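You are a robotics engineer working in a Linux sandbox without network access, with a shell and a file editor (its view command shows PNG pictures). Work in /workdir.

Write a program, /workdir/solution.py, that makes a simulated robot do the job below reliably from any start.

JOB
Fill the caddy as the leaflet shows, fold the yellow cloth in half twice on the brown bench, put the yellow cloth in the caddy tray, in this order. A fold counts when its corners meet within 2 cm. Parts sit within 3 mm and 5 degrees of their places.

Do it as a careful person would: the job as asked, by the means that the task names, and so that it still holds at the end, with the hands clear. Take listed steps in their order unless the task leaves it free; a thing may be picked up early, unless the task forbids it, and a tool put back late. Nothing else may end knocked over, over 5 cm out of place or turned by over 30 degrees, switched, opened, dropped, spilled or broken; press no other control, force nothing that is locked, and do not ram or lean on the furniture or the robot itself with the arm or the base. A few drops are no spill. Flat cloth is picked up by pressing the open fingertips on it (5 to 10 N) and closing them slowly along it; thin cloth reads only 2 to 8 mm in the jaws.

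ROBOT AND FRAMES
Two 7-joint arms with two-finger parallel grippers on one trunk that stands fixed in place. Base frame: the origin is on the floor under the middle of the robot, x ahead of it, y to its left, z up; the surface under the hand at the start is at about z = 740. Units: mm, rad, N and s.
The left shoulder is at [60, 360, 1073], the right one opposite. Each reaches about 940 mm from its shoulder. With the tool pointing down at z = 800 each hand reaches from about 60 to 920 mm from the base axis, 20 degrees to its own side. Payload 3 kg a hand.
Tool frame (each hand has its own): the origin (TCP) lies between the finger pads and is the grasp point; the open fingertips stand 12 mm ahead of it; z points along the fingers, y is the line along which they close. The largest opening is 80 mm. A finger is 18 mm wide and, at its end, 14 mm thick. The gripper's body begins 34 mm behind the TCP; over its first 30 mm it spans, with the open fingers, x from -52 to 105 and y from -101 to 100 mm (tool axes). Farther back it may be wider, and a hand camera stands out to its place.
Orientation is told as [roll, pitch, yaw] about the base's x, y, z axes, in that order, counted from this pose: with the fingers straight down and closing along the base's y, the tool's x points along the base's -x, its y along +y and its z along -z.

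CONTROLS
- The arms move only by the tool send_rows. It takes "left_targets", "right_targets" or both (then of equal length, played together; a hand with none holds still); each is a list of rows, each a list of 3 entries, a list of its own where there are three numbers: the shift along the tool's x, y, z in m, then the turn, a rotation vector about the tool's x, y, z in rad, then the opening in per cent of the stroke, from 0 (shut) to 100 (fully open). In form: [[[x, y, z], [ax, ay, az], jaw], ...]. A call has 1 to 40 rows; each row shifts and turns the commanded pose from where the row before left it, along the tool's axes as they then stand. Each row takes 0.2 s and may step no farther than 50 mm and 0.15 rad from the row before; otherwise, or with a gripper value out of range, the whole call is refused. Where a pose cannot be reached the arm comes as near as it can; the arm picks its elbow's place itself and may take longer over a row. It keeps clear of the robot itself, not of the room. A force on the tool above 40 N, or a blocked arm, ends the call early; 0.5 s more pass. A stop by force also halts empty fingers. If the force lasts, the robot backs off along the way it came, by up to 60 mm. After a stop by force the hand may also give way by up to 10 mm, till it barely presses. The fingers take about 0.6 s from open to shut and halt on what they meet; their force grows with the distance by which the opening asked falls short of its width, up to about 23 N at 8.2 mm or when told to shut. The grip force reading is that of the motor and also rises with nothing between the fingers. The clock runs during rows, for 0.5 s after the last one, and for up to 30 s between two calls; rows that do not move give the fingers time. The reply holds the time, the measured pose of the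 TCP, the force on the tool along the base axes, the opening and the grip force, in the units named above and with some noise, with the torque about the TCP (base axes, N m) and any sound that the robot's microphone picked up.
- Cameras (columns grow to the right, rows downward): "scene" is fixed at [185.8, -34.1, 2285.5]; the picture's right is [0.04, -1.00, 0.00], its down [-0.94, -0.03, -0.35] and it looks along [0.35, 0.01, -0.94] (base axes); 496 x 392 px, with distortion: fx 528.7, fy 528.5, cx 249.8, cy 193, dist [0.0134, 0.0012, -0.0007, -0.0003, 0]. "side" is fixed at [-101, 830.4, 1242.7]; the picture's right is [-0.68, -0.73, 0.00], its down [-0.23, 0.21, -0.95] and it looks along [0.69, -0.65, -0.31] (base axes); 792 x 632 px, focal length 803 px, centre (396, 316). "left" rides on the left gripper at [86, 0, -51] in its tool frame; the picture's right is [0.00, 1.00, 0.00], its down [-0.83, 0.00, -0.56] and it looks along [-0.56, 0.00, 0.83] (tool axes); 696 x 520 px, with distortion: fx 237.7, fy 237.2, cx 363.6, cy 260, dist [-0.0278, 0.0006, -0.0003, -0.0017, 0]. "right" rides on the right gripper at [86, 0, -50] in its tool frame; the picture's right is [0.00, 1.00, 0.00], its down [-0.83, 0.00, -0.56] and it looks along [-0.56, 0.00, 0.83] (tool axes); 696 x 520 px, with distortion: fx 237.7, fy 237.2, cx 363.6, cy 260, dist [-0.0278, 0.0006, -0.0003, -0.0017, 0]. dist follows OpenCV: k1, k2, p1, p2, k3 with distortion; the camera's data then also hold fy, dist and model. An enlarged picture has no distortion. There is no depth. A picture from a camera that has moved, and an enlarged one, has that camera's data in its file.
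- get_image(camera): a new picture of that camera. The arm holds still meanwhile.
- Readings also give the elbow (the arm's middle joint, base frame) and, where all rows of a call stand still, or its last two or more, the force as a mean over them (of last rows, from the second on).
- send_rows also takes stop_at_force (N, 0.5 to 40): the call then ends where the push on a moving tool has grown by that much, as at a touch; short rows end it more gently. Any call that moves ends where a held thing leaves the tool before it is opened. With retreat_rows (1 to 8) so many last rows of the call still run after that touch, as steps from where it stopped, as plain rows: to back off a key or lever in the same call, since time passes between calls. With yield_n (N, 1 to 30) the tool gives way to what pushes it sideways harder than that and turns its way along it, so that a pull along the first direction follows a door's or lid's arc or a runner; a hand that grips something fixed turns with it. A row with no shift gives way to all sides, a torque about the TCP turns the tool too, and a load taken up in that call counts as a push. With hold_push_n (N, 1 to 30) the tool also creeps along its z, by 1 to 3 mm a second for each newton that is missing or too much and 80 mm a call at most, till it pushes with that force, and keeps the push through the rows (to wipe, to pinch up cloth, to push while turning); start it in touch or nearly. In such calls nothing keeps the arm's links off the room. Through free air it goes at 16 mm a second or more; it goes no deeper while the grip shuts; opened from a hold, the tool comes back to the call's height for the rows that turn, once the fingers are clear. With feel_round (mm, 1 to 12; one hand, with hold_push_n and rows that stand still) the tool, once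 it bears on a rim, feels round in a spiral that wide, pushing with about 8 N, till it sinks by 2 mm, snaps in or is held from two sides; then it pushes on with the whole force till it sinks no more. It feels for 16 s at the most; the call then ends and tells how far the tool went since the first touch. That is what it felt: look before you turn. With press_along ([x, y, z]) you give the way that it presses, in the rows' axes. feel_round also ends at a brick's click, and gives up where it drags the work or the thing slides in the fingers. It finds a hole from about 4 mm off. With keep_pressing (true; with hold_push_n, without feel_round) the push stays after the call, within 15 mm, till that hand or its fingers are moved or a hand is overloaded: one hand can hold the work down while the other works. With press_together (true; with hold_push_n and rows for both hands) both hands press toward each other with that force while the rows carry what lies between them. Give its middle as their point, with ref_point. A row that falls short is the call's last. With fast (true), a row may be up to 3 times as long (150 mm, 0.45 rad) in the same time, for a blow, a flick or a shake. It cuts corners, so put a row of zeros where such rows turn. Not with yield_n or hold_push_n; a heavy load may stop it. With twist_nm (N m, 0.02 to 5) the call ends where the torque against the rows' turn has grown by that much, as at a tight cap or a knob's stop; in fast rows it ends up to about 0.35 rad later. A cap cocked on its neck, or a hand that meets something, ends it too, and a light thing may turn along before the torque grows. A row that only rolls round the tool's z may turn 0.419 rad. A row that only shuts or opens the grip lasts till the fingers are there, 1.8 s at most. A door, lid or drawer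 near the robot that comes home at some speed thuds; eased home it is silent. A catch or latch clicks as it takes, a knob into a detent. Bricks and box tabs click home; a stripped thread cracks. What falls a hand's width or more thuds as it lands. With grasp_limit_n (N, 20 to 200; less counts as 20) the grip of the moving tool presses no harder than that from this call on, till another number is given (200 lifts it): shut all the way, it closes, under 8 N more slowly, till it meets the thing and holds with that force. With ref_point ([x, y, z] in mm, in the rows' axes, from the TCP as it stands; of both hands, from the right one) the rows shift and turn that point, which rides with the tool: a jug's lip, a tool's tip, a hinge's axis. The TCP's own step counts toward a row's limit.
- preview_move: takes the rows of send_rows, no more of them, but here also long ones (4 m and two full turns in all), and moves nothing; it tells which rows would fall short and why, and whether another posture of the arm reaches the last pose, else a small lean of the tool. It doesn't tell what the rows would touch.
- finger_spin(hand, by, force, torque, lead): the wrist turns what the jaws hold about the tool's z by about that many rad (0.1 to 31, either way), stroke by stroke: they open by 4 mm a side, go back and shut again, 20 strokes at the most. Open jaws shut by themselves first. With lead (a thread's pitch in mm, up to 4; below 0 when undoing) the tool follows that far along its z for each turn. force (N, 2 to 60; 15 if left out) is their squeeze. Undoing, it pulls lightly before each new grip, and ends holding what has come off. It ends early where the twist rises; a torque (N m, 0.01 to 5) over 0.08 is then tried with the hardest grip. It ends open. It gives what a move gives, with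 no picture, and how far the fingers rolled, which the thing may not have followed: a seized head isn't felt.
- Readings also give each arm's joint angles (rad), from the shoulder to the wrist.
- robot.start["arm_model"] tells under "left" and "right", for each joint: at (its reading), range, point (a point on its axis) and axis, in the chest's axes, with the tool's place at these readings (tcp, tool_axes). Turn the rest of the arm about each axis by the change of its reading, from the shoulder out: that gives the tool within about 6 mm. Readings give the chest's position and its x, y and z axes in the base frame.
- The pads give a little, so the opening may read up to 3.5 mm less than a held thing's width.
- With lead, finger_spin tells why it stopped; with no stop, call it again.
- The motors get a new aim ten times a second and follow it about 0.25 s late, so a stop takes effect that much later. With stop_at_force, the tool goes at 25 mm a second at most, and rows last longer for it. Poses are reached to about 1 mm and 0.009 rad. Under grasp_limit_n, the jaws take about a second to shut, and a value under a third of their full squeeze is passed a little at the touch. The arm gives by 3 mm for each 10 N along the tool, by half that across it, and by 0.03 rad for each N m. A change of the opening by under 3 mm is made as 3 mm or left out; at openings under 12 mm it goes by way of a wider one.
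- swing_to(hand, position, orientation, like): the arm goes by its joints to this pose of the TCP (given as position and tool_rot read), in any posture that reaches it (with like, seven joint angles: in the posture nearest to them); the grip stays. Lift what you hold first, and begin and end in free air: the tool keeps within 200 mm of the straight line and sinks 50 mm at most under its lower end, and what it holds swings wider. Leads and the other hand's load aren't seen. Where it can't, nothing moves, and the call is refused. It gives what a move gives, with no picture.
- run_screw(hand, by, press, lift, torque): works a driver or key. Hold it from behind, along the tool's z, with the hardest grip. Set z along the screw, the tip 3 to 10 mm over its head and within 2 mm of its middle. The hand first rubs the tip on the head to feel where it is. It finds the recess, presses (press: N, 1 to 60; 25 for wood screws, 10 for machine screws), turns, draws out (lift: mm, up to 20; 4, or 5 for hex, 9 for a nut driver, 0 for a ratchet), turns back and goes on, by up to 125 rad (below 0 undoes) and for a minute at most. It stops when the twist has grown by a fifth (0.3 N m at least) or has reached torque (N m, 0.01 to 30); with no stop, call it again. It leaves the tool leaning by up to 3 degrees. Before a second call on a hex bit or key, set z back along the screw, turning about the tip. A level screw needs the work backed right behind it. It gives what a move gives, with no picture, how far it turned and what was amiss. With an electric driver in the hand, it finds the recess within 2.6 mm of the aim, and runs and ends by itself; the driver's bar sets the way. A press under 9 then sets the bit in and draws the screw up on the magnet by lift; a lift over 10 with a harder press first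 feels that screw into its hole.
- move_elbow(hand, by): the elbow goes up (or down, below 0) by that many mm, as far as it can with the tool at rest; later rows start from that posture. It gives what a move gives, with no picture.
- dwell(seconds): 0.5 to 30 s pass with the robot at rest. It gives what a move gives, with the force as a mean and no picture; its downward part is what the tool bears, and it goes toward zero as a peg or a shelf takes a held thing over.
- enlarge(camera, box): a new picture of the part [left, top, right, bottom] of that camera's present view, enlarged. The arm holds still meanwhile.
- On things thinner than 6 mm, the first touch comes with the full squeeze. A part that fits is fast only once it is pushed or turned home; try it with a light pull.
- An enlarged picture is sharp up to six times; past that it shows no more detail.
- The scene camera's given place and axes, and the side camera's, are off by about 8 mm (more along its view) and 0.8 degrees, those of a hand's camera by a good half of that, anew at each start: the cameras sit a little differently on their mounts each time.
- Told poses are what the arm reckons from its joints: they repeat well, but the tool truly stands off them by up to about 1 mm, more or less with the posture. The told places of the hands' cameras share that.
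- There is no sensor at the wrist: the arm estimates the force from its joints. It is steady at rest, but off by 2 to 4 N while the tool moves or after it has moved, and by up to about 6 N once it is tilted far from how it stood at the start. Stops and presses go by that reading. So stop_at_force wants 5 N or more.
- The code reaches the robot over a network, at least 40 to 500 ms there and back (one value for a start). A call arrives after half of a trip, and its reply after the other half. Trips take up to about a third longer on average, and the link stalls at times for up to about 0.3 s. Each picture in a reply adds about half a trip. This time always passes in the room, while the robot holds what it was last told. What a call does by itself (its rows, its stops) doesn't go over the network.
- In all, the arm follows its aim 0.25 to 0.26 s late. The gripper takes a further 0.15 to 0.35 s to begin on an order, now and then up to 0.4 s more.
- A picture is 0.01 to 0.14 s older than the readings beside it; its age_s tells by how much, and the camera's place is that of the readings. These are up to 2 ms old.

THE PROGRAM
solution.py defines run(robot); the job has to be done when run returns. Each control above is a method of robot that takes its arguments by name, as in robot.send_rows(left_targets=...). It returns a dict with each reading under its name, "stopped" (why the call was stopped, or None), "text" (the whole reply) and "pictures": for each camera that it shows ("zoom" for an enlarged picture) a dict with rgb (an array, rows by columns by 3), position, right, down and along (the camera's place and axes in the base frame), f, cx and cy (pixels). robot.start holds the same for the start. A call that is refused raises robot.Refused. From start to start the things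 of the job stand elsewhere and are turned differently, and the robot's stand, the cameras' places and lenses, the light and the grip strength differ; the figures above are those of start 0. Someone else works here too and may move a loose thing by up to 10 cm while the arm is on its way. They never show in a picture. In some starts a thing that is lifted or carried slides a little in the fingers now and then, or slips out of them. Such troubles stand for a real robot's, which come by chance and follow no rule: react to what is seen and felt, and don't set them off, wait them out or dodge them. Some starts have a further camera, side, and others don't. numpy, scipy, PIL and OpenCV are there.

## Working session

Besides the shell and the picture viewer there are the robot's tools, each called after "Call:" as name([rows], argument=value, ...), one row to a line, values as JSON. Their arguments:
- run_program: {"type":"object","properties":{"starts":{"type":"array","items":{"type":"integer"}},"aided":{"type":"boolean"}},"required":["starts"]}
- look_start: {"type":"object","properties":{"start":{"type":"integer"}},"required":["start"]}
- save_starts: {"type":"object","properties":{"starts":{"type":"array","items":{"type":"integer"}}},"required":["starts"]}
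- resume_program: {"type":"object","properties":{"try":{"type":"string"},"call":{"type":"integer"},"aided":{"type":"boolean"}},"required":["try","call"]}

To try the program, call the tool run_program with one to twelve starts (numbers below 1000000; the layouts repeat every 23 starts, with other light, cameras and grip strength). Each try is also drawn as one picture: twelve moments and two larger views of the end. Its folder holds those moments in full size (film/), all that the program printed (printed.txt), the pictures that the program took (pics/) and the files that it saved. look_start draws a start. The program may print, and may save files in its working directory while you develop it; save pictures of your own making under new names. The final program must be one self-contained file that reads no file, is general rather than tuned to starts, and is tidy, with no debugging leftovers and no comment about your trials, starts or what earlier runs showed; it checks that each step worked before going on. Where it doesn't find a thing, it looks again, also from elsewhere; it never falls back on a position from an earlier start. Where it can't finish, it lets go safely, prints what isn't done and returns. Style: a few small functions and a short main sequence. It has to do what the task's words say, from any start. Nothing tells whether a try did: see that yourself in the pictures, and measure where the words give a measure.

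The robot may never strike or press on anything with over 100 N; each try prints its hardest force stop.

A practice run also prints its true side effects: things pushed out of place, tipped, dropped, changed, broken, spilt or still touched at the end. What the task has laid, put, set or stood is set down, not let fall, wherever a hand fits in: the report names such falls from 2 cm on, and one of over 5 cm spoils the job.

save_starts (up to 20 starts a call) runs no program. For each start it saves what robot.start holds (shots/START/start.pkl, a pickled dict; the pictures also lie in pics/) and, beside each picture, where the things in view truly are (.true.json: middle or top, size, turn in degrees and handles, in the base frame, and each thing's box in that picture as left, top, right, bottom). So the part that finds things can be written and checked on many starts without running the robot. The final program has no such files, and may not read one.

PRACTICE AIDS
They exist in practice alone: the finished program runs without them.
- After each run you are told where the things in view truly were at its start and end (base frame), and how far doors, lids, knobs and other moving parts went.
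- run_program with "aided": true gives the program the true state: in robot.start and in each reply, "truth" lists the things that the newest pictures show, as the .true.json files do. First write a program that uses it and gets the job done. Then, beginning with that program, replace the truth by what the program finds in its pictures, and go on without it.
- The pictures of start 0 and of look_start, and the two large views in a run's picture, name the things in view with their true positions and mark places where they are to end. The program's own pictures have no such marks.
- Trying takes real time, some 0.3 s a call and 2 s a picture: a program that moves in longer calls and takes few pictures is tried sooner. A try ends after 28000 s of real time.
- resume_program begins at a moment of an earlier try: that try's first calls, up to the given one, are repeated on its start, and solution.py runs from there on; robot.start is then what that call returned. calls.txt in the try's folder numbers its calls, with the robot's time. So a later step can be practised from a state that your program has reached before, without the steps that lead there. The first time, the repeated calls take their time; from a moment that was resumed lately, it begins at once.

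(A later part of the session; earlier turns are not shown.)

```bash
cd /workdir; sed -n 1,420p dev/cloth.py
```

```text
# ---------------------------------------------------------------- seeing the cloth

SIZE = 314.0
TRAY = vec(60, 0, -20)
CHANCE = np.random.default_rng(0)


def ahead(heading):
    return turn(heading * UP)[:, 0]


def heading_of(left, right):
    """The direction that is forward for two hands at these points."""
    return np.arctan2(right[0] - left[0], left[1] - right[1])


class Outline:
    """The cloth's outline on a level, from one view: its rim in steps of 2 mm, and how deep points lie inside it."""

    def __init__(self, view, near, level=BENCH, reach=400):
        self.eye, self.level, self.origin = view.eye, level, at(near, level + 2) - vec(reach, reach, 0)
        ground = self.origin + grid(np.arange(2 * reach), np.arange(2 * reach))
        mask = (sample(yellow(view), view.pixels(ground)) > 0.5).astype(np.uint8).reshape(2 * reach, -1)
        contours = cv2.findContours(cv2.morphologyEx(mask, cv2.MORPH_OPEN, np.ones((2, 2))), cv2.RETR_EXTERNAL, cv2.CHAIN_APPROX_NONE)[0]
        contour = max(contours, key=cv2.contourArea, default=np.zeros((1, 1, 2), np.int32))
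        self.area = cv2.contourArea(contour)
        if self.area < 5000:
            raise Trouble("the cloth was not seen")
        mask = cv2.drawContours(0 * mask, [contour], 0, 1, -1)
        self.inside = cv2.distanceTransform(mask, cv2.DIST_L2, 5)
        self.points = ground[mask.ravel() > 0][::37]
        self.middle = self.points.mean(0)
        rim = gaussian_filter1d(contour[:, 0, ::-1].astype(float), 1.5, axis=0, mode="wrap")
        run = np.r_[0, np.cumsum(norm(np.diff(rim, axis=0)))]
        steps = np.arange(0, run[-1], 2)
        self.rim = self.origin + np.column_stack([np.interp(steps, run, rim[:, 0]), np.interp(steps, run, rim[:, 1]), 0 * steps])
        self.whole = view.shows(view.pixels(self.rim + 6 * unit(self.rim - self.middle))).all()

    def depth(self, points):
        return sample(self.inside, (points - self.origin)[..., 1::-1])

    def nearest(self, point):
        return self.rim[norm(self.rim - point).argmin()]

    def still_in(self, view):
        """Whether another view shows the cloth where it was, at one of the heights that it may have."""
        points = self.points[self.depth(self.points) > 6]
        pixels = view.pixels(points + np.linspace(0, 0.15, 4)[:, None, None] * (self.eye - points))
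        found = sample(yellow(view), pixels).max(0)[view.shows(pixels).all(0)]
        log("still", found.mean(), len(found))
        return found.sum() >= 0.92 * len(found)

    def angles(self, chord):
        """The inner angle (degrees) at each point of the rim, between chords of this length."""
        a, b = (unit(np.roll(self.rim, k * chord // 2, 0) - self.rim) for k in (-1, 1))
        return np.degrees(np.arccos(np.clip((a * b).sum(1), -1, 1))) + 180 * (self.depth(self.rim + 5 * unit(a + b)) < 1)

    def tips(self):
        """The places where the rim turns sharply outward, each with its likeness to a free corner."""
        near, far = self.angles(20), self.angles(44)
        sharp = np.flatnonzero((near < 148) & (near == minimum_filter1d(near, 25, mode="wrap")))
        return [(self.rim[i], np.exp(-((near[i] - 94) / 22) ** 2 - ((far[i] - 92) / 22) ** 2)) for i in sharp]

    def corners(self):
        """Near left, near right, far right and far left corner."""
        return vec(*[self.rim[(self.rim @ ahead(k * np.pi / 4)).argmax()] for k in (3, -3, -1, 1)])

    def oblong(self, widths, lengths):
        """Whether it is four-sided, with its sides across and along the base's x within these ranges."""
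        c = self.corners()
        sides = norm(c - np.roll(c, -1, 0))
        fill = self.area / (norm(np.cross(c[0] - c[2], c[1] - c[3])) / 2)
        log("oblong", sides, round(fill, 3))
        return all(a < side < b for side, (a, b) in zip(sides, [widths, lengths] * 2)) and 0.95 < fill < 1.11

    def spots_near(self, hand, point, heading, front):
        """(cost, place, closing direction) for the spots near the point at which both open fingertips stand on the cloth."""
        spots = point + square(75, 1.5)
        for closing in heading + np.radians([0, -22, 22, -45, 45, -68, 68, -90, 90]):
            outward = SIDE[hand] * ahead(closing + np.pi / 2)
            pads = spots[:, None] + (PINCH / 2 + 7) * vec(-1, 0, 1)[:, None] * ahead(closing)
            fits = (self.depth(pads) > 8).all(1) & (self.depth(pads + 8 * outward) > 7).all(1) & (pads[..., 0] > front + 6).all(1)
            cost = np.where(fits, norm(spots - point) + 16 * abs(closing - heading), np.inf)
            if fits.any() and abs(closing) < 1.9:
                yield cost.min(), at(spots[cost.argmin()], self.level), closing


def see_cloth(bot, scene, near):
    """The cloth's outline from above; the left hand looks where it is expected, then round about."""
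    withdraw(bot, "right")
    for around in (None, None, 0, None, 300, None, -300, None):
        place = near if around is None else scene.lane(180) + [0, around, 0]
        follow(bot, [{"left": raised(bot, 140)["left"]}] + [{"left": viewpoint("left", place - [30, 0, 0], 0.0, 1080)}] * 2)
        try:
            cloth = Outline(bot.look("left"), place)
            near = cloth.middle
            if norm(near[:2] - place[:2]) < 150:
                cloth = Outline(bot.look("left", near + 1.15 * (cloth.rim - near)), near, reach=300)
                log("SEEN", round(cloth.area / SIZE ** 2, 2), cloth.whole, trc(bot))
                if cloth.whole:
                    return cloth
        except Trouble:
            pass
    raise Trouble("the cloth was not found")


# ---------------------------------------------------------------- pinching and laying the cloth

PINCH = 52.0


def tool_at(tip, axes, opening=0.0):
    """The tool's pose with the lowest edge of its fingertips at the height of tip."""
    return tip - 12 * axes[:, 2] + (9 * abs(axes[2, 0]) + (opening / 2 + 14) * abs(axes[2, 1])) * UP, axes, opening


def cloth_axes(hand, closing, tilt, lean=0.0):
    """Tool axes that close in this direction, with the wrist tilted outward and leaning back."""
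    return turn(-lean * ahead(closing + np.pi / 2)) @ aim(closing - SIDE[hand] * np.pi / 2, tilt)


def stances(hand, scene, spots, liked, lean=0.0):
    """(cost, (place, closing direction, tilt), pose) for the ways in which the hand can stand on these spots, the best first."""
    balls, found = scene.fixtures(), []
    for cost, place, closing in spots:
        for tilt in np.arange(-0.5, 0.4, 0.07):
            pose = tool_at(place, cloth_axes(hand, closing, tilt, lean))[:2]
            spare = min(spare_reach(hand, *pose), clearance(*pose, HULL, balls), 18)
            if spare > 4:
                found.append((cost + 25 * abs(tilt - liked) - 1.5 * spare, (place, closing, tilt), pose))
    return sorted(found, key=lambda f: f[0])


def arms_apart(poses):
    """Whether neither wrist comes under the other arm, and the hands have room."""
    wrists = {h: (position - 207 * axes[:, 2])[:2] for h, (position, axes) in poses.items()}
    arms = {h: np.linspace(wrists[h], shoulder(h)[:2], 30) for h in HANDS}
    return all(norm(arms[h] - wrists[other(h)]).min() > 150 for h in HANDS) and room_between(*poses.values()) > 14


def pairings(choices):
    """Grips for both hands out of each one's stances, the best first."""
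    for pair in sorted(product(*choices), key=lambda pair: pair[0][0] + pair[1][0]):
        if arms_apart({h: stance[2] for h, stance in zip(HANDS, pair)}):
            yield {h: stance[1] for h, stance in zip(HANDS, pair)}


def standing(grips, height, opening):
    """The hands' poses this high over their grips {hand: (place, closing direction, tilt)}."""
    return {h: tool_at(place + height * UP, cloth_axes(h, closing, tilt), opening) for h, (place, closing, tilt) in grips.items()}


def paths(poses):
    return {h: [pose[h] for pose in poses] for h in poses[0]}


def holds_cloth(bot, hand):
    return bot.jaw[hand] == 0 and bot.gap(hand) > 0.8


def follow(bot, poses, **options):
    """Moves through poses {hand: (position, axes, opening)}, and checks that the hands arrive and keep what they held."""
    holding = [h for h in poses[0] if holds_cloth(bot, h) and poses[-1][h][2] == 0]
    stopped = bot.both(paths(poses), **options)
    if not all(holds_cloth(bot, h) for h in holding):
        raise Trouble("the cloth slipped out")
    if "stop_at_force" not in options and max(norm(bot.pos(h) - pose[0]) for h, pose in poses[-1].items()) > 12:
        log("SHORT", {h: (bot.pos(h), pose[0]) for h, pose in poses[-1].items()}, re.findall(r"\(row.*", bot.state["text"]))
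        raise Trouble(f"a hand did not get there: {stopped}")


def raised(bot, height):
    return {h: (at(bot.pos(h), max(bot.pos(h)[2], BENCH + height)), None, bot.jaw[h]) for h in HANDS}


def withdraw(bot, hand):
    """Takes a hand up and away to its side, turning it only when it is clear of the other."""
    up = at(bot.pos(hand), max(bot.pos(hand)[2], BENCH + 150))
    away = up + 130 * unit(at(parked(hand)[0] - up, 0)) + 60 * UP
    if norm(up - parked(hand)[0]) > 20:
        path = [(up, None, max(bot.jaw[hand], 26)), (away, None, None), parked(hand)]
        bot.move(hand, *path)
        if norm(bot.pos(hand) - parked(hand)[0]) > 20:
            bot.move(other(hand), (bot.pos(other(hand)) + 170 * UP, None, None))
            follow(bot, [{hand: pose} for pose in path[1:]])


def press(bot, hands, openings, push):
    """Runs the fingers through the openings while their tips press on the cloth; goes on from where a false stop left them."""
    for _ in range(3):
        if not bot.play({h: [[[0, 0, 0], [0, 0, 0], opening / 0.8] for opening in openings] for h in hands}, hold_push_n=push):
            break
        openings = [opening for opening in openings if opening < max(map(bot.gap, hands))] or [0]


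def pinch(bot, cloth, grips, width, push, thickest=20.0):
    """Pinches up the cloth where it was seen; a pinch that is empty or too thick is spread out again."""
    hands = list(grips)
    log("AT", *[f"{g[0][0]:.0f} {g[0][1]:.0f} {np.cos(g[1]):.2f} {np.sin(g[1]):.2f}" for g in grips.values()])
    if not cloth.still_in(bot.look(hands[0])):
        raise Trouble("the cloth has been moved")
    follow(bot, [standing(grips, 12, width)] * 2, step=30)
    press(bot, hands, [width] * 4 + list(np.linspace(width, 0, int(width / 6.5))) + [0], push)
    log("shut", gaps(bot))
    bot.both(paths([standing(grips, z, 0) for z in (8, 20, 20)]))
    log("pinched", gaps(bot), trc(bot))
    if not all(holds_cloth(bot, h) and bot.gap(h) < thickest for h in hands):
        bot.both(paths([standing(grips, 6, 0)]))
        press(bot, hands, [0] * 3 + list(np.linspace(6, width + 2, 7)) + [width + 2] * 2, push)
        bot.both(paths([standing(grips, z, width) for z in (20, 130)]))
        raise Trouble("the pinch did not take")


class Hold:
    """Both hands on the cloth, side by side: the ways to their grips and from there to a place at the bench's front."""

    def __init__(self, grips, front, width, tilts):
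        self.grips, self.front, self.width, self.tilts = grips, front, width, tilts
        left, right = (grips[h][0] for h in HANDS)
        self.span, middle, heading = norm(left - right) - 2, (left + right) / 2, heading_of(left, right)
        near = HANDS[int(heading < 0)]
        self.approach = [standing(grips, z, width) for z in (150, 130, 130)]
        self.approach[0][near] = self.approach[0][near][0] + 110 * SIDE[near] * ahead(heading + np.pi / 2), *self.approach[0][near][1:]
        self.lift = [standing({h: (self.side(h, at(middle + t * (front - middle), BENCH), (1 - t) * heading), (1 - t) * closing, tilt + t * (tilts[h] - tilt))
                               for h, (_, closing, tilt) in grips.items()}, max(t * (front[2] - BENCH), min(front[2] - BENCH, 220)), 0)
                     for t in np.linspace(0, 1, 7)]
        self.way = paths(self.approach + [standing(grips, 0, width)] + self.lift)

    def side(self, hand, middle, heading=0.0):
        return middle + SIDE[hand] * self.span / 2 * ahead(heading + np.pi / 2)

    def pose(self, middle, heading=0.0, leans=(0.0, 0.0), opening=0.0):
        return {h: tool_at(self.side(h, middle, heading), cloth_axes(h, heading, self.tilts[h], lean), opening) for h, lean in zip(HANDS, leans)}

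    def take(self, bot, cloth, push, thickest=20.0, **pace):
        log("hold", {h: (g[0][:2].round(), round(np.degrees(g[1])), round(g[2], 2)) for h, g in self.grips.items()})
        follow(bot, self.approach)
        pinch(bot, cloth, self.grips, self.width, push, thickest)
        follow(bot, self.lift, **pace)

    def stretch(self, bot):
        """Draws the hands apart till the cloth between them is taut."""
        self.span = 410.0
        follow(bot, [self.pose(self.front)], step=2.5, stop_at_force=6)
        self.span = norm(np.subtract(*[bot.pos(h) + 12 * bot.rot(h)[:, 2] for h in HANDS])) - 7
        log("stretched", round(self.span), gaps(bot), trc(bot))


def let_go(bot, stroke):
    """Opens the fingers and strokes the pleat that they held down flat."""
    bot.both({h: [(None, None, 26)] for h in HANDS})
    bot.both(paths([stroke]), step=14)
    follow(bot, [raised(bot, 140)])


# ---------------------------------------------------------------- opening the cloth out

def tip_pairs(cloth, held, doubt):
    """Pairs of tips by which to lift the cloth, the most promising first; doubt shuffles them.

    A heap is best taken by its two ends, anything wider by the free corners of a long edge. A flap falls open only if its fold
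    hangs level, so a cloth that came out too narrow is next taken by one side. held tells where the hands last let go."""
    heap, pairs = cloth.area < 0.33 * SIZE ** 2, []
    for (a, a_free), (b, b_free) in permutations(cloth.tips(), 2):
        heading, length = heading_of(a, b), norm(a - b)
        beside = (cloth.points - a) @ ahead(heading)
        outside = min((beside > 0).mean(), (beside < 0).mean())
        again = sum(min((norm(p[:2] - h[:2]) for h in held), default=100) < 75 for p in (a, b))
        narrow = cloth.area > 0.5 * SIZE ** 2 and abs(heading) < 0.5 and length < SIZE - 45
        merit = (length + 0.5 * norm(vec(a, b) - cloth.middle).sum()) / SIZE + 0.25 * (a_free + b_free) - 0.15 * again ** 2 - 0.3 * narrow
        if abs(heading) < 1.85 and length > 170 and (heap or length < SIZE + 25):
            pairs.append((merit - 0.05 * abs(heading) - (0 if heap else 3 * outside) + CHANCE.normal(0, 0.05 * doubt), a, b))
    pairs.sort(key=lambda p: -p[0])
    log("pairs", [(round(p[0], 2), *p[1][:2].round(), *p[2][:2].round()) for p in pairs[:4]])
    return [tips for merit, *tips in pairs[:5] if merit > pairs[0][0] - 0.4]


def opening_holds(scene, cloth, pairs, doubt):
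    for tips in pairs:
        aims = [tip + CHANCE.uniform(0, 8 * min(doubt, 3)) * unit(cloth.middle - tip) for tip in tips]
        choices = [stances(h, scene, cloth.spots_near(h, aim_at, heading_of(*tips), scene.front), 0.15) for h, aim_at in zip(HANDS, aims)]
        for grips in islice(pairings(choices), 0, 20, 6):
            yield Hold(grips, scene.lane(70, max(norm(tips[0] - tips[1]), 290)) + 315 * UP, PINCH, dict.fromkeys(HANDS, 0.25))


def spread(bot, scene, cloth, hold):
    """Lifts the cloth with both hands, stretches it, and draws it over the bench's front edge; returns where the hands let go."""
    hold.take(bot, cloth, 13, step=35)
    hold.stretch(bot)
    front, late, end, stroke = (scene.lane(x, max(hold.span, 290)) + z * UP for x, z in ((-80, 315), (158, 40), (250, 10), (292, 7)))
    for h in HANDS:
        ways = [{round(s[1][2], 2) for s in stances(h, scene, [(0, hold.side(h, place), 0)], 0, 0.25)} for place in (late, end, stroke)]
        hold.tilts[h] = min(set.intersection(*ways), key=lambda tilt: abs(tilt - 0.2), default=0.0)
    follow(bot, [hold.pose(front)] * 4, step=24)
    follow(bot, [hold.pose(front - 168 * UP), hold.pose(late, 0, (0.12, 0.12)), hold.pose(end, 0, (0.25, 0.25))], step=24)
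    log("laid", hold.tilts, gaps(bot), trc(bot))
    let_go(bot, hold.pose(stroke, 0, (0.25, 0.25), 26))
    return [hold.side(h, end + [25, 0, 0]) for h in HANDS]


def drag_out(bot, scene, hand):
    """Lifts the cloth with the one hand that holds it, and lays it out along the bench; returns where it let go."""
    withdraw(bot, other(hand))
    stations = [at(bot.pos(hand), max(bot.pos(hand)[2], BENCH + 330)), scene.lane(90) + [0, -150, 400], scene.lane(130) + [0, 215, 30]]
    poses = [{hand: (*within_reach(hand, place, aim(bearing(hand, place), 0.35)), 0)} for place in stations]
    follow(bot, [{hand: raised(bot, 120)[hand]}] + poses, step=30)
    bot.grip(hand, 60)
    return [bot.pos(hand)]


def shake_out(bot, scene, cloth, held):
    """Takes the cloth with one hand, by a tip far from where it was last held, and lays it anew."""
    away = np.mean([cloth.middle] + held, 0)
    tips = [tip for tip, free in sorted(cloth.tips(), key=lambda t: -norm(t[0] - away) - CHANCE.uniform(0, 60) - 40 * t[1])]
    for tip, hand in product(tips + [cloth.middle], HANDS):
        spots = cloth.spots_near(hand, tip, bearing(hand, tip) + SIDE[hand] * 0.8, scene.front)
        for _, grip, _ in stances(hand, scene, spots, 0.15)[:12:6]:
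            approach = [{other(hand): parked(other(hand)), **standing({hand: grip}, z, PINCH)} for z in (170, 130, 0)]
            if bot.reaches(paths(approach)):
                log("shake")
                follow(bot, approach[:2])
                pinch(bot, cloth, {hand: grip}, PINCH, 13)
                return drag_out(bot, scene, hand)
    raise Trouble("the cloth is out of reach")


def open_out(bot, scene, cloth, held, doubt):
    """One step toward a flat cloth; doubt counts the steps that have not helped. Returns where the hands let go."""
    pairs = [] if cloth.area < 0.4 * SIZE ** 2 and doubt % 3 == 2 else tip_pairs(cloth, held, doubt)
    hold = next((hold for hold in opening_holds(scene, cloth, pairs, doubt) if bot.reaches(hold.way)), None)
    return spread(bot, scene, cloth, hold) if hold else shake_out(bot, scene, cloth, held)


# ---------------------------------------------------------------- folding and stowing

def first_fold(bot, scene, cloth):
    """Lifts the cloth by its middle line, so that the halves hang together, and draws them over the bench's edge.

    The hands swing round as they go, and leave the doubled cloth with its open side to the left and one end over that edge."""
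    near, far = cloth.corners()[:2], cloth.corners()[:1:-1]
    ends = vec(*[at(cloth.nearest(point), BENCH) for point in near + (SIZE / 2 - 2) * unit(far - near)])
    choices = [stances(h, scene, [(0, place, heading_of(*ends))], 0) for h, place in zip(HANDS, ends + 22 * unit(ends[::-1] - ends))]
    end = vec(scene.front, np.clip(scene.caddy[1] + 290, 75, 120), BENCH)
    holds = (Hold(grips, end + [-40, 265, 167], 58, {h: grips[h][2] for h in HANDS}) for grips in islice(pairings(choices), 3))
    hold = next((hold for hold in holds if bot.reaches(hold.way)), None)
    if hold is None:
        raise Trouble("the middle of the cloth is out of reach")

    def pose(x, y, z, degrees, lean=0.0, opening=0.0):
        heading = np.radians(degrees)
        return hold.pose(end + [x, y, z] + hold.span / 2 * ahead(heading + np.pi / 2), heading, lean * vec(0.27, -0.12), opening)

    hold.take(bot, cloth, 15, 2.95, step=22, spin=0.1)
    follow(bot, [pose(-80, 130, 167, 0)] * 4, step=14)
    log("hang", gaps(bot), trc(bot))
    follow(bot, [pose(-80, 130, 73, 0), pose(-3, 125, 45, -15), pose(22, 108, 25, -45), pose(20, 80, 18, -75, 0.7), pose(5, 45, 14, -90, 1),
                 pose(-8, 0, 11, -90, 1)], step=14, spin=0.06)
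    log("swung", gaps(bot), trc(bot))
    let_go(bot, pose(-8, -45, 9.5, -90, 1, 26))
    return end + [140, 50, 0]


def clipping(points, height, lean, opening=0.0):
    """Poses of hands that lean back, with the tips of their lower fingers this high over the points {hand: point}."""
    axes = {h: cloth_axes(h, 0, 0.15 * (len(points) - 1), lean) for h in points}
    shift = opening / 2 * vec(np.cos(lean), 0, np.sin(lean))
    return {h: (at(point, BENCH + height) + shift - 12 * axes[h][:, 2], axes[h], opening) for h, point in points.items()}


def shifted(points, x, outward=0.0):
    return {h: point + [x, SIDE[h] * outward, 0] for h, point in points.items()}


def clip(bot, cloth, points, leans):
    """Takes an edge that overhangs the bench by its faces, hand by hand: the lower finger lifts it, the upper one closes on it.

    Returns the lean, out of those given, that the arms allow."""
    follow(bot, [clipping(shifted(points, -60, 80), 150, 0.4, 64)] * 2)
    if not cloth.still_in(bot.look("right")):
        raise Trouble("the cloth has been moved")
    ways = {lean: [clipping(shifted(points, x), -28, lean, 64) for x in (-55, -6)] for lean in leans}
    lean = next((lean for lean in leans if bot.reaches(paths(ways[lean]))), None)
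    if lean is None:
        raise Trouble("the edge of the cloth is out of reach")
    follow(bot, ways[lean][:1] * 2)
    follow(bot, ways[lean][1:] * 2, step=15)
    for hand in points:
        follow(bot, [{hand: clipping(points, 3, lean, 54)[hand]}] * 2, step=10)
        follow(bot, [{hand: clipping(points, 3, lean, opening)[hand]} for opening in (44, 34, 24, 15, 7, 0, 0, 0)])
    log("clipped", lean, gaps(bot), trc(bot))
    return lean


def unclip(bot, points, height, lean):
    follow(bot, [clipping(points, height, lean, 28)] * 4)
    follow(bot, [clipping(shifted(points, -50), height - 4, lean, 28)], step=10)
    follow(bot, [clipping(shifted(points, -60, 80), 150, 0.4, 28)])


def second_fold(bot, scene, cloth):
    """Lifts the doubled cloth by its overhanging end, draws the other end onto the bench, and lays the first back on it."""
    corners, inset = cloth.corners(), vec((0, -16, 0), (0, 32, 0))
    along = unit(corners[[3, 2]] - corners[:2])
    depth = (scene.front - 5 - corners[:2, :1]) / along[:, :1]
    if not 6 < depth.min() <= depth.max() < 34:
        raise Trouble("the end of the cloth is not over the bench's edge")
    clips = dict(zip(HANDS, corners[:2] + depth * along + inset))
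    middle, half = vec(scene.front, max(scene.caddy[1] + 295, 10), BENCH), (clips["left"] - clips["right"])[1] / 2
    line = shifted(dict.fromkeys(HANDS, middle), 0, half)
    log("depth", depth.ravel())
    lean = clip(bot, cloth, clips, (0.7, 0.6, 0.5))
    if min(map(bot.gap, HANDS)) < 2.4:
        unclip(bot, clips, 3, lean)
        raise Trouble("a layer was left out")
    follow(bot, [clipping(clips, 40, lean), clipping(shifted(clips, -20), 200, 0.4), clipping(shifted(line, -70), 280, 0.3)]
           + [clipping(shifted(line, -70), 200, 0.3)] * 3, step=20, spin=0.1)
    follow(bot, [clipping(shifted(line, x), z, 0.4) for x, z in ((160, 90), (280, 50))], step=18)
    follow(bot, [clipping(shifted(line, 185), 135, 0.3)] * 2, step=14)
```

```bash
cd /workdir; sed -n 420,520p dev/cloth.py; cat dev/c17.py dev/quick.py dev/dbg.py dev/last.py dev/lv.py
```

```text
    follow(bot, [clipping(shifted(line, 185), 135, 0.3)] * 2, step=14)
    under = Outline(bot.look("left"), middle, reach=115).corners()[:2]
    log("apex", under[:, :2].round().tolist(), gaps(bot), trc(bot))
    goal = under + inset + (depth + 19) * [1, 0, 0]
    if norm(goal - vec(*shifted(line, 50).values())).max() > 45:
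        goal = vec(*shifted(line, 50).values())
    goal = dict(zip(HANDS, goal.mean(0) + half * unit(goal - goal[::-1])))
    follow(bot, [clipping(shifted(goal, 70), 90, 0.5), clipping(shifted(goal, 20), 45, lean)] + [clipping(goal, 18, lean)] * 2, step=12, spin=0.08)
    log("laid", gaps(bot), trc(bot))
    unclip(bot, goal, 18, lean)
    return middle + [90, 0, 0]


def slide(bot, place, shift):
    """Presses the right hand's open fingertips on the folded cloth and slides it."""
    follow(bot, [{"right": tool_at(at(place, BENCH + 150), aim(), 80)}] * 2)
    follow(bot, [{"right": tool_at(at(place, BENCH + 16), aim(), 80)}] * 2, step=30)
    steps = int(norm(shift) / 4) + 1
    step = (bot.rot("right").T @ shift / steps / 1000).tolist()
    bot.play({"right": [[step if 7 < k < 8 + steps else [0, 0, 0], [0, 0, 0], 100] for k in range(steps + 10)]}, hold_push_n=20)
    bot.move("right", tool_at(at(place + shift, BENCH + 120), aim(), 80))


def into_tray(scene, y, z, lean, opening=0.0):
    """The right hand's pose, turned to face left, with the tip of its lower finger over the tray."""
    tray = scene.caddy + scene.caddy_axes @ TRAY - [35, 0, 0]
    tilt = np.clip((12 - min(spare_reach("right", tray + [0, dy, 30], aim(np.pi)) for dy in (-90, 190))) / 170, 0, 0.25)
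    axes = turn([lean, 0, 0]) @ aim(np.pi, -tilt)
    return {"right": (tray + [0, y, z] + opening / 2 * vec(0, np.cos(lean), np.sin(lean)) - 12 * axes[:, 2], axes, opening)}


def stow(bot, scene, cloth):
    """Slides the folded cloth out over the bench's edge, takes all its layers beside the open corner, and draws it over the tray's left wall."""
    left, right = cloth.corners()[:2]
    edge = left + 45 * unit(right - left)
    point = {"right": vec(scene.front - 5, edge[1], BENCH)}
    withdraw(bot, "left")
    if edge[0] > scene.front - 20:
        slide(bot, (left + right) / 2 + [max(42, edge[0] - scene.front + 36 - (left + right)[0] / 2 + scene.front), 0, 0], vec(scene.front - 29 - edge[0], 0, 0))
    log("slid", trc(bot))
    lean = clip(bot, cloth, point, (0.8, 0.7, 0.6))
    if bot.gap("right") < 3.6:
        unclip(bot, point, 3, lean)
        raise Trouble("a layer was left out")
    follow(bot, [clipping(point, 40, lean), clipping(shifted(point, 40), 210, 0.1)] + [into_tray(scene, 190, 205, 0.1)] * 4, step=18, spin=0.11)
    log("hang", gaps(bot), trc(bot))
    way = (190, 150, 0.1), (130, 115, 0.15), (70, 78, 0.2), (-5, 36, 0.25), (-50, 17, 0.25), (-50, 17, 0.25)
    follow(bot, [into_tray(scene, *place) for place in way], step=12)
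    log("laid", gaps(bot), trc(bot))
    follow(bot, [into_tray(scene, -50, 17, 0.25, 22)] * 4)
    follow(bot, [into_tray(scene, *place, 22) for place in ((-74, 30, 0.25), (-85, 60, 0.25), (-85, 180, 0.1))], step=10)


def see_tray(bot, scene):
    """The outline of the cloth in the tray."""
    tray = scene.caddy + scene.caddy_axes @ TRAY
    follow(bot, [{"right": viewpoint("right", tray + [20, 0, 0], np.pi, 1000, 60)}] * 2)
    cloth = Outline(bot.look("right", tray + square(130, 130)), tray, tray[2] + 6, 200)
    log("TRAY", rel(bot))
    return cloth


def recover(bot, scene):
    """Lays down whatever cloth a hand still holds; returns where it let go."""
    for hand in HANDS:
        if holds_cloth(bot, hand):
            try:
                return drag_out(bot, scene, hand)
            except Trouble as trouble:
                log("TROUBLE in recover", trouble)
    return []


def fold_and_stow(bot, scene):
    """Opens the cloth out, folds it twice and puts it in the tray; looks after each step, and starts over where one has failed."""
    whole, half, quarter = (SIZE - 12, SIZE + 12), (SIZE / 2 - 14, SIZE / 2 + 8), (SIZE / 2 - 12, SIZE / 2 + 14)
    done, near, held, best, doubt = None, scene.cloth, [], 0, 0
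    for _ in range(STEPS):
        cloth = see_cloth(bot, scene, near)
        near = scene.lane(160)
        log("STATE", done and done.__name__, doubt, rel(bot))
        try:
            if done == second_fold and cloth.oblong(quarter, quarter):
                stow(bot, scene, cloth)
                see_tray(bot, scene).oblong(quarter, quarter)
                return
            if done == first_fold and cloth.oblong(half, whole):
                done, near = second_fold, second_fold(bot, scene, cloth)
            elif done == open_out and cloth.oblong(whole, (SIZE - 62, SIZE + 10)):
                done, near, held, best = first_fold, first_fold(bot, scene, cloth), [], 0
            else:
                best, doubt = (cloth.area, 0) if cloth.area > 1.06 * best else (0.95 * best, doubt + 1)
                done, held = open_out, open_out(bot, scene, cloth, held, doubt)
        except Trouble as trouble:
            log("TROUBLE", trouble, gaps(bot), trc(bot))
            done, held = None, recover(bot, scene) or held
    raise Trouble("the cloth is not folded")


STEPS = 14


def run(robot):
    bot = Bot(robot)
    scene = Scene()
    quick_clear(bot, scene)
    fold_and_stow(bot, scene)


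# ---- dev only: throw the parts off the bench
def quick_clear(bot, scene):
    calibrate_cameras(bot, scene, survey(bot, scene))
    y0 = scene.lane(180)[1]
    for part, foot in sorted(scene.feet.items(), key=lambda f: -f[0].height):
        if foot[1] > y0 + 420:
            continue
        hand = "left"
        for tilt in (0.15, 0.3, 0.45, 0.6, 0.7):
            axes = aim(bearing(hand, foot), tilt)
            if spare_reach(hand, foot + part.hold * UP, axes) > 5:
                break
        bot.both({"left": [(at(foot, 920), axes, 80)], "right": [parked("right")]}, step=140, spin=0.4, fast=True)
        bot.move(hand, (foot + part.hold * UP, axes, 80))
        bot.grip(hand, 0)
        bot.move(hand, (at(foot, 980), None, None), (vec(400, 560, 980), aim(), None), step=140, spin=0.4, fast=True)
        bot.grip(hand, 80)
    scene.feet = {p: at(scene.hole(p), SEAT) for p in PARTS}
    scene.seated = list(PARTS)


def corners(bot):
    return vec(*truth(bot, "cloth")["own_corners"])


# ---- dev only
import pickle, traceback, time, re
LOG = []
VIEWS = []
BOT = [None]
np.set_printoptions(suppress=True, linewidth=200, precision=2)


def log(*a):
    LOG.append(f"[{BOT[0].state['time_s']:.0f} c{BOT[0].calls}] " + " ".join(str(x) for x in a).replace("array", "").replace("np.float64", "").replace("np.float32", ""))
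    open("log.txt", "w").write("\n".join(LOG) + "\n")


def truth(bot, key):
    for t in bot.state.get("truth") or []:
        if t["name"].endswith(key):
            return t


def tr(bot, part):
    t = truth(bot, part.name.split()[-1])
    return t and f"TRUE {t['centre']} tilt {t['tilt']} z {t['foot_top_z']}"


def trc(bot):
    t = truth(bot, "cloth")
    return t and f"TRUE {[[int(x) for x in c] for c in t['own_corners']]} open {t['lies_open']} top {t['top_z']}"


def gaps(bot):
    return [round(bot.gap(h), 1) for h in HANDS]


def rel(bot):
    if not truth(bot, "cloth"):
        return None
    c = vec(*truth(bot, "cloth")["own_corners"])
    d = norm(c[:, None, :2] - c[:, :2])
    return f"HALF {np.sort(d, 1)[:, 1].max():.0f} MISS {d.max():.0f} {c.astype(int).tolist()}"


_call, _look, _init = Bot.call, Bot.look, Bot.__init__


def call_(self, name, **args):
    r = _call(self, name, **args)
    self.calls += 1
    if r.get("stopped") and "as much as was asked" not in r["stopped"]:
        log("STOPPED", r["stopped"][:200])
    return r


def look_(self, *a, **k):
    v = _look(self, *a, **k)
    pic = dict(v.picture)
    pic["rgb"] = cv2.imencode(".png", pic["rgb"])[1]
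    VIEWS.append(dict(pic=pic, hand=v.hand, tool=v.tool, mount=self.mount.get(v.hand), mounts=dict(self.mount), truth=self.state.get("truth"), call=self.calls, t=self.state["time_s"]))
    return v


def init_(self, robot):
    self.calls = 0
    BOT[0] = self
    _init(self, robot)


Bot.call, Bot.look, Bot.__init__ = call_, look_, init_
_run = run


def run(robot):
    t0 = time.time()
    try:
        _run(robot)
    except Exception:
        log(traceback.format_exc())
        print(traceback.format_exc()[-60:])
    log("real", round(time.time() - t0))
    pickle.dump(VIEWS, open("views.pkl", "wb"))
# print log of the newest run(s) and montage chosen views counted from the end
import sys,os,glob; sys.path.insert(0,'/workdir/dev')
from lv import *
r=sorted(glob.glob('/workdir/runs/*'))[-1]; name=os.path.basename(r)
print(name); os.system(f"grep -v '^    \\|^  File' {r}/log.txt | cut -c1-230; tail -2 {r}/calls.txt; date")
c=[v['call'] for v in load(name)]
if len(sys.argv)>1:
    k=[c[int(a)] for a in sys.argv[1:]]; n=min(3,len(k))
    os.system(f"python /workdir/dev/lv.py {n} {min(630,1500//n)} {name}:{','.join(map(str,k))}")
import pickle,sys,cv2,numpy as np
sys.path.insert(0,'/workdir/dev')
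from mont import mont
def load(run):
    V=pickle.load(open(f'/workdir/runs/{run}/views.pkl','rb'))
    for v in V: v['pic']['rgb']=cv2.imdecode(v['pic']['rgb'],1)
    return V
if __name__=='__main__':
    ims=[]
    for a in sys.argv[3:]:
        run,cs=a.split(':'); V={v['call']:v for v in load(run)}
        for c in (cs.split(',') if cs!='all' else V):
            im=V[int(c)]['pic']['rgb'][...,::-1].copy(); cv2.putText(im,f"{run.split('_')[1]} c{c}",(5,22),0,.8,(0,0,255),2); ims.append(im)
    mont(ims,'/workdir/dev/m.png',int(sys.argv[1]),int(sys.argv[2]))
```

```bash
cd /workdir; cat dev/fill.py
```

```text
# ---------------------------------------------------------------- what is where

class Scene:
    """The last seen places: the parts' feet, the caddy, and points on the cloth and the leaflet."""

    def __init__(self):
        self.feet, self.seated = {}, []
        self.caddy, self.caddy_axes, self.front = None, LEVEL, None
        self.heap = self.leaflet = np.zeros((0, 3))

    @property
    def cloth(self):
        return np.median(self.heap, axis=0) if len(self.heap) else self.lane(180)

    def lane(self, x, span=290):
        """Where the middle of two hands this far apart is x beyond the bench's front edge, to the left of the caddy."""
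        return vec(self.front + x, max(-145, self.caddy[1] + 245) + span / 2, BENCH)

    def hole(self, part):
        return self.caddy + self.caddy_axes @ part.hole

    def caddy_points(self):
        top = grid(np.linspace(-170, 170, 18), np.linspace(-125, 125, 14))
        return self.caddy + (top + 17 * UP * (top[:, :1] > -55)) @ self.caddy_axes.T

    def obstacles(self, without=None):
        """Balls (x, y, z, radius) that fill the standing parts and the clutter."""
        balls = [np.column_stack([foot + p.z[:, None] * UP, p.r]) for p, foot in self.feet.items() if p is not without]
        return np.vstack(balls + [as_balls(self.heap, -6), as_balls(self.leaflet, -6)])

    def fixtures(self):
        """Balls that fill all but the cloth."""
        parts = [np.column_stack([foot + p.z[:, None] * UP, p.r]) for p, foot in self.feet.items()]
        return np.vstack(parts + [as_balls(self.caddy_points(), 0), as_balls(self.leaflet, 0)])


def as_balls(points, radius):
    return np.column_stack([points, np.full(len(points), radius)])


def yellow(view):
    red, blue = view.tint[..., 0], view.tint[..., 1]
    return ((blue + 0.5 * red < -0.14) & (-0.22 < red) & (red < 0.03 - 0.12 * blue)).astype(np.float32)


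def find_clutter(views):
    """Points on the heaped cloth and on the leaning leaflet."""
    ground = grid(np.arange(530, 1100, 12), np.arange(-900, 900, 12)) + BENCH * UP
    heap, leaflet = [np.zeros((0, 3))], [np.zeros((0, 3))]
    for view in views:
        cloth = cv2.erode(yellow(view), np.ones((3, 3)))
        near = ground[norm((ground - view.eye)[:, :2]) < 420]
        heap += [near[sample(cloth, view.pixels(near + 25 * UP)) > 0.5] + h * UP for h in (20, 50)]
        white = cv2.erode((likeness(view, "white") > 0.3).astype(np.float32), np.ones((5, 5)))
        sheet = ground[(sample(white, view.pixels(ground)) > 0.5) & (ground[:, 0] > 880) & (np.abs(ground[:, 1] - view.eye[1]) < 350)]
        if len(sheet) > 20:
            leaflet.append(sheet + 1.5 * (sheet[:, :1] - np.percentile(sheet[:, 0], 3)) * UP)
    return np.vstack(heap), np.vstack(leaflet)


def viewpoint(hand, target, yaw, height, back=0.0):
    """A reachable pose from which the hand's camera has the target in the open part of its picture."""
    return *within_reach(hand, at(target, height) - back * turn(yaw * UP)[:, 0], aim(yaw)), 80


def parked(hand):
    return vec(470, 540 * SIDE[hand], 1060), aim(), 80


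def look_with_both(bot, poses):
    bot.both({h: [poses[h], poses[h]] for h in HANDS})
    return [bot.look(h) for h in HANDS]


def survey(bot, scene):
    """Finds the parts that are still loose, the caddy, and the clutter; looks from more places if need be."""
    loose = [p for p in PARTS if p not in scene.seated]
    views, found, caddy = [], {p: (None, -1.0) for p in loose}, (None, None, -1.0)
    for x, left, right, z in ((670, 380, -400, 1100), (600, 130, -200, 1130), (680, 560, -560, 1020), (720, 230, -170, 1000)):
        new = look_with_both(bot, {"left": (vec(x, left, z), aim(), 80), "right": (vec(x, right, z), aim(), 80)})
        views += new
        found = {p: max(found[p], scan_for(p, new), key=lambda f: f[1]) for p in loose}
        if loose:
            caddy = max(caddy, scan_for_caddy(new, loose), key=lambda c: c[2])
        if len(views) > 2 and caddy[2] > SEEN and all(score > SEEN + 0.1 for _, score in found.values()):
            break
    log("survey", len(views), {p.name: (f[0].round(), round(f[1], 2)) for p, f in found.items()}, caddy[0], caddy[2])
    if caddy[2] < SEEN:
        raise Trouble("the caddy was not found")
    scene.caddy, scene.caddy_axes = caddy[:2]
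    scene.feet = {p: at(scene.hole(p), SEAT) for p in scene.seated}
    scene.feet.update({p: foot for p, (foot, score) in found.items() if score > SEEN})
    scene.heap, scene.leaflet = find_clutter(views)
    return views


def align_caddy(scene, holes):
    """Fits the caddy's pose to measured holes {part: centre}."""
    seen, model = vec(*holes.values()), vec(*[p.hole for p in holes])
    if len(holes) > 1:
        a, b = model - model.mean(0), seen - seen.mean(0)
        scene.caddy_axes = turn(np.arctan2(np.cross(a, b)[:, 2].sum(), (a * b).sum()) * UP)
    scene.caddy = seen.mean(0) - scene.caddy_axes @ model.mean(0)


def find_front(scene, views):
    """The x of the bench's front edge, to the left of the caddy."""
    found = []
    for view in views:
        points = scene.caddy * [1, 1, 0] + grid([-210.0], np.arange(140, 500, 10)) + BENCH * UP
        points = points[np.abs(points[:, 1] - view.eye[1]) < 200]
        if len(points) and view.eye[0] > points[0, 0]:
            seen, planes = view.edges(points, np.tile(vec(1, 0, 0), (len(points), 1)), 30)
            found += list(points[seen, 0] - view.miss(points[seen], planes) / (planes @ view.axes[0]))
    log("front", len(found), np.percentile(found, [10, 30, 50, 70, 90]))
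    if len(found) < 10:
        raise Trouble("the bench's front edge was not found")
    return np.median(found)


def calibrate_cameras(bot, scene, views):
    """Views the parts and the holes from several sides and corrects the hand cameras' told places."""
    targets = {"left": np.median(list(scene.feet.values()), axis=0), "right": np.mean([scene.hole(p) for p in PARTS], 0)}
    for turned, height, back in ((1.0, 0, 30), (0.0, -30, 0), (-1.1, 0, 30)):
        views = views + look_with_both(bot, {
            h: viewpoint(h, targets[h], turned * SIDE[h], height + (975 if h == "left" else 930), back - 40 * (h == "right")) for h in HANDS})
    bot.mount, where = calibrate(views, {**scene.feet, **{HOLE[p]: scene.hole(p) for p in PARTS}})
    scene.feet = {p: where[p] for p in scene.feet}
    align_caddy(scene, {p: where[HOLE[p]] for p in PARTS})
    scene.front = find_front(scene, views)
    log("mount", bot.mount, scene.caddy, scene.caddy_axes[1, 0], {p.name: f.round(1) for p, f in scene.feet.items()})


# ---------------------------------------------------------------- choosing grips

# Boxes round the gripper's body, its camera and the wrist, in tool axes with y mirrored.
HULL = vec(((-52, 0, -110), (40, 103, -34)), ((40, 0, -110), (105, 26, -38)), ((100, 0, -115), (130, 26, -66)), ((-56, 0, -270), (56, 56, -100)))
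TILTS = np.radians([0, 8, 15, 22, 28, 33, 37, 41, -12, -24, -34, -42])


def clearance(position, axes, boxes, balls):
    q = (balls[:, :3] - position) @ axes
    q[:, 1] = np.abs(q[:, 1])
    return (norm(np.maximum(np.maximum(boxes[:, :1] - q, q - boxes[:, 1:]), 0)) - balls[:, 3]).min(initial=100)


def best_yaw(hand, scene, part, foot, tilt, opening):
    """The yaw with the most room for holding the part at this foot and tilt, and its merit (about mm of room)."""
    position = foot + part.hold * UP
    balls, caddy = scene.obstacles(part), as_balls(scene.caddy_points(), 0)
    balls, caddy = (b[norm(b[:, :3] - position) < 260] for b in (balls, caddy))
    y = opening / 2
    fingers = vec(((-10, 0, -14), (10, y + 15, 12)), ((-12, 0, -34), (12, y + 40, -10)))
    best = 0.0, -100.0
    for off in np.radians(np.arange(-90, 191, 10)):
        yaw = bearing(hand, position) - SIDE[hand] * off
        axes = aim(yaw, tilt)
        reach = spare_reach(hand, position, axes)
        if reach < 0 or abs(yaw + 0.9 * SIDE[hand]) > 3.0:
            continue
        camera = position + axes @ vec(105, 0, -38)
        room = min(clearance(position, axes, np.vstack([HULL, fingers]), balls), clearance(position, axes, HULL, caddy),
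                   camera[2] - BENCH + 4 if camera[0] > 480 else 100, 30)
        merit = min(room, 9 + 0.25 * room) - 2.5 * abs(off) - 0.3 * max(0, 20 - reach) - 8 * abs(tilt) * abs(np.sin(off))
        best = max(best, (yaw, merit), key=lambda b: b[1])
    return best


def plan_carry(hand, scene, part, goal):
    """(merit, hand, tilt, yaw at the part, yaw at the goal) for carrying the part upright to the goal."""
    plans = [(-100.0, hand, 0, 0, 0)]
    for tilt in TILTS:
        there, merit = best_yaw(hand, scene, part, goal, tilt, part.width + 12)
        if merit > plans[0][0]:
            here, merit_here = best_yaw(hand, scene, part, scene.feet[part], tilt, part.opening)
            plans.append((min(merit, merit_here) + 0.1 * max(merit, merit_here) - 7 * abs(tilt - 0.15), hand, tilt, here, there))
    return max(plans, key=lambda p: p[0])


def relay_spots(scene, part):
    """Free places on the bench that both hands reach, the best first."""
    spots = grid(np.arange(575, 760, 20), np.arange(-240, 260, 20)) + BENCH * UP
    things = np.vstack([scene.obstacles(part)[:, :3], scene.caddy_points()])
    room = norm((spots[:, None] - things)[..., :2]).min(1) - part.radius
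    far = np.maximum(*[norm((spots - shoulder(h))[:, :2]) for h in HANDS])
    merit = np.minimum(room, 90) - 0.6 * np.maximum(far - 740, 0) - 0.02 * far - 1000 * (room < 25)
    return spots[np.argsort(-merit)[:13:4]]


def plan_step(scene, part):
    """The next carry for a part: into its hole, or to where the other hand can take it on."""
    seat = at(scene.hole(part), SEAT)
    direct = max((plan_carry(h, scene, part, seat) for h in HANDS), key=lambda p: p[0])
    if direct[0] > 5:
        return direct, seat
    relay = max(((plan_carry(h, scene, part, spot), spot) for spot in relay_spots(scene, part) for h in HANDS), key=lambda p: p[0][0])
    plan, goal = (direct, seat) if direct[0] > 0 and (direct[0] > relay[0][0] - 3 or norm(relay[1] - scene.feet[part]) < 90) else relay
    if plan[0] < -15:
        raise Trouble(f"the {part.name} cannot be reached")
    return plan, goal


# ---------------------------------------------------------------- filling the caddy

CARRY = BENCH + 148


def other(hand):
    return HANDS[hand == "left"]


def go(bot, hand, *path):
    """Moves one hand along a path while the other one stays out of the way."""
    paths = {hand: path}
    if norm(bot.pos(other(hand)) - parked(other(hand))[0]) > 20:
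        paths[other(hand)] = [parked(other(hand))]
    stopped = bot.both(paths)
    if stopped or norm(bot.pos(hand) - path[-1][0]) > 8:
        raise Trouble(f"the {hand} hand did not get there: {stopped}")


def refresh(scene, view):
    """Follows the loose parts that this view shows in a new place."""
    for part, foot in list(scene.feet.items()):
        if part not in scene.seated and view.shows(view.pixels(part.box(foot, margin=0))).mean() > 0.6:
            found, score = search(part, view, foot, 9, 3)
            if score < SEEN:
                found, score = search(part, view, foot, 120, 5)
                if score > SEEN + 0.1:
                    log("MOVED", part.name, foot, found, score)
                    scene.feet[part] = search(part, view, found, 6)[0]


def spot(bot, scene, part, hand, closely):
    """Measures a standing part from where the hand is; None if it is no longer at its place."""
    view, foot = bot.look(hand), scene.feet[part]
    refresh(scene, view)
    found, score = search(part, view, foot, 12)
    log("spot", part.name, found, round(score, 2))
    if score < SEEN - 0.1 * closely or scene.feet[part] is not foot:
        if scene.feet[part] is foot:
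            del scene.feet[part]
        return None
    scene.feet[part] = refine(part, view, found)
    return scene.feet[part]


def rise(bot, hand, z=BENCH + 190):
    if bot.pos(hand)[2] < z - 5:
        bot.move(hand, (at(bot.pos(hand), z), None, None))


def pick(bot, scene, part, hand, axes):
    """Grips a standing part, looking at it on the way down. Returns whether it is in the fingers."""
    planned = scene.feet[part]
    high = BENCH + 170 - 60 * min(axes[2, 0], 0)
    go(bot, hand, (at(bot.pos(hand), max(bot.pos(hand)[2], high)), None, None), *[(at(planned, high), axes, part.opening)] * 2)
    for z in (BENCH + part.hold + 28, BENCH + part.hold, None):
        foot = spot(bot, scene, part, hand, z is None)
        if foot is None or norm(foot - planned) > 14:
            return False
        if z is None:
            break
        go(bot, hand, (at(foot, bot.pos(hand)[2]), axes, None), (at(foot, z + 5), axes, None), (at(foot, z), axes, None))
    bot.settle(hand, foot + part.hold * UP, axes, 1.5)
    bot.grip(hand, 0)
    log("gripped", bot.gap(hand), bot.pos(hand) - foot, bot.force(hand), tr(bot, part))
    return abs(bot.gap(hand) - part.width + 1) < 4


def in_tool(bot, hand, foot, axes):
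    return bot.rot(hand).T @ (foot - bot.pos(hand)), bot.rot(hand).T @ axes


def in_base(bot, hand, held):
    return bot.pos(hand) + bot.rot(hand) @ held[0], bot.rot(hand) @ held[1]


def tool_pose(held, foot, axes):
    """The tool's pose that stands the held part upright at foot, with about the given axes."""
    axes = turn(np.cross(axes @ held[1][:, 2], UP)) @ axes
    return foot - axes @ held[0], axes, None


def follow_slide(bot, hand, part, held, view, also):
    """Measures how the part now sits in the fingers, in an enlarged view that includes the points also."""
    foot, axes = in_base(bot, hand, held)
    slides = -np.arange(-6, 36, 1.5)[:, None] * axes[:, 2]
    best = None, None, -1.0
    for pitch in np.radians([0, -3, 3, -7, 7, -12, 12]):
        turned = axes @ turn([0, pitch, 0])
        place = foot + part.hold * (axes - turned)[:, 2]
        scores = part.scores(view, place, slides, turned) - 0.5 * abs(pitch)
        best = max(best, (place + slides[scores.argmax()], turned, scores.max()), key=lambda b: b[2])
    close = bot.look(hand, np.vstack([part.box(*best[:2], 4), also]))
    new = fit_pose(part, close, *best[:2], vec(2, 0.6, 4, 0.006, 0.02))
    log("slide", round(best[2], 2), axes.T @ (best[0] - foot), "->", axes.T @ (new[0] - foot), np.degrees(axes.T @ new[1][:, 2])[:2], new[0], tr(bot, part))
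    return in_tool(bot, hand, *new), close


def find_hole(scene, part, view):
    """Updates the caddy's place from a view above the part's hole."""
    free, shifts = [p for p in PARTS if p not in scene.seated], square(12, 1.5)
    scores = sum(np.maximum(HOLE[p].scores(view, scene.hole(p), shifts), 0) for p in free)
    if scores.max() < 0.1 * len(free) + 0.05:
        scene.caddy = None
        raise Trouble("the caddy is no longer at its place")
    return free, scene.caddy + shifts[scores.argmax()]


def lower(bot, hand, held, foot, axes, above):
    """Lowers the held part toward foot till it touches; returns how far above foot it stopped."""
    near = tool_pose(held, at(foot, above), axes)
    bot.move(hand, near, step=14)
    bot.settle(hand, *near[:2], 0.3)
    log("near", bot.pos(hand) - near[0])
    bot.move(hand, tool_pose(held, foot - 3 * UP, axes), step=5, stop_at_force=6)
    return in_base(bot, hand, held)[0][2] - foot[2]


def insert(bot, scene, part, hand, held, axes):
    """Lowers the held part into its hole; if it meets the rim, lifts it, looks and tries a little to one side."""
    for nudge in ((0, 0), (0, 0), (1.3, 0), (-1.3, 0), (0, 1.2), (0, -1.2), (2.6, 0), (-2.6, 0)):
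        go(bot, hand, *[tool_pose(held, scene.hole(part) + (42 + k) * UP, axes) for k in (2, 0)])
        view = bot.look(hand)
        free, middle = find_hole(scene, part, view)
        held, close = follow_slide(bot, hand, part, held, view, scene.hole(part) + (part.bore + 6) * circle(8))
        middle, scene.caddy_axes = fit_caddy([view, close], free, middle, scene.caddy_axes)
        log("caddy", middle, middle - scene.caddy)
        scene.caddy = at(middle, BLOCK)
        seat = at(scene.hole(part), SEAT) + turn(yaw_of(hand, axes) * UP) @ at(nudge, 0)
        short = lower(bot, hand, held, seat, axes, BLOCK + 12)
        log("INSERT", part.name, nudge, round(short, 1), bot.force(hand), tr(bot, part))
        if short < 5:
            return at(scene.hole(part), SEAT)
        rise(bot, hand, bot.pos(hand)[2] + 25)
    raise Trouble(f"the {part.name} does not go into its hole")


def stand(bot, part, hand, held, foot, axes):
    """Stands the held part on the bench."""
    for _ in range(3):
        go(bot, hand, *[tool_pose(held, foot + (42 + k) * UP, axes) for k in (2, 0)])
        held, _ = follow_slide(bot, hand, part, held, bot.look(hand), bot.pos(hand))
        short = lower(bot, hand, held, foot, axes, BENCH + 14)
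        log("stand", round(short, 1), tr(bot, part))
        if short < 5:
            break
    return foot


def carry(bot, scene, part, plan, goal):
    """Takes a part to the goal: its hole, or a place on the bench."""
    _, hand, tilt, here, there = plan
    log("PLAN", part.name, np.round(plan[0], 1), hand, np.degrees(plan[2:]).round(), goal)
    if pick(bot, scene, part, hand, aim(here, tilt)):
        foot, upright = scene.feet.pop(part), turn(here * UP)
        view = bot.look(hand, part.box(foot))
        new = fit_pose(part, view, foot, upright, vec(3, 3, 0.7, 0.012, 0.008))
        log("A", upright.T @ (new[0] - foot), np.degrees(upright.T @ new[1][:, 2])[:2], new[0], tr(bot, part))
        held, axes = in_tool(bot, hand, *new), aim(there, tilt)
        go(bot, hand, (at(bot.pos(hand), CARRY + part.hold), None, None), tool_pose(held, at(goal, CARRY), axes))
        if goal[2] == SEAT:
            scene.feet[part] = insert(bot, scene, part, hand, held, axes)
            scene.seated.append(part)
        else:
            scene.feet[part] = stand(bot, part, hand, held, goal, axes)
    bot.grip(hand, max(bot.jaw[hand], part.width + 12))
    rise(bot, hand)
    log("left", tr(bot, part))


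def fill_caddy(bot, scene):
    calibrate_cameras(bot, scene, survey(bot, scene))
    for part in PARTS:
        for _ in range(6):
            if part not in scene.feet or scene.caddy is None:
                survey(bot, scene)
            if part in scene.feet:
                try:
                    carry(bot, scene, part, *plan_step(scene, part))
                except Trouble as trouble:
                    log("TROUBLE", trouble, bot.gap("left"), bot.gap("right"), tr(bot, part))
                    bot.call("dwell", seconds=2)
                    log("TROUBLE", tr(bot, part))
                    for hand in HANDS:
                        bot.grip(hand, 80)
                        rise(bot, hand)
                    survey(bot, scene)
            if part in scene.seated or part not in scene.feet:
                break
```

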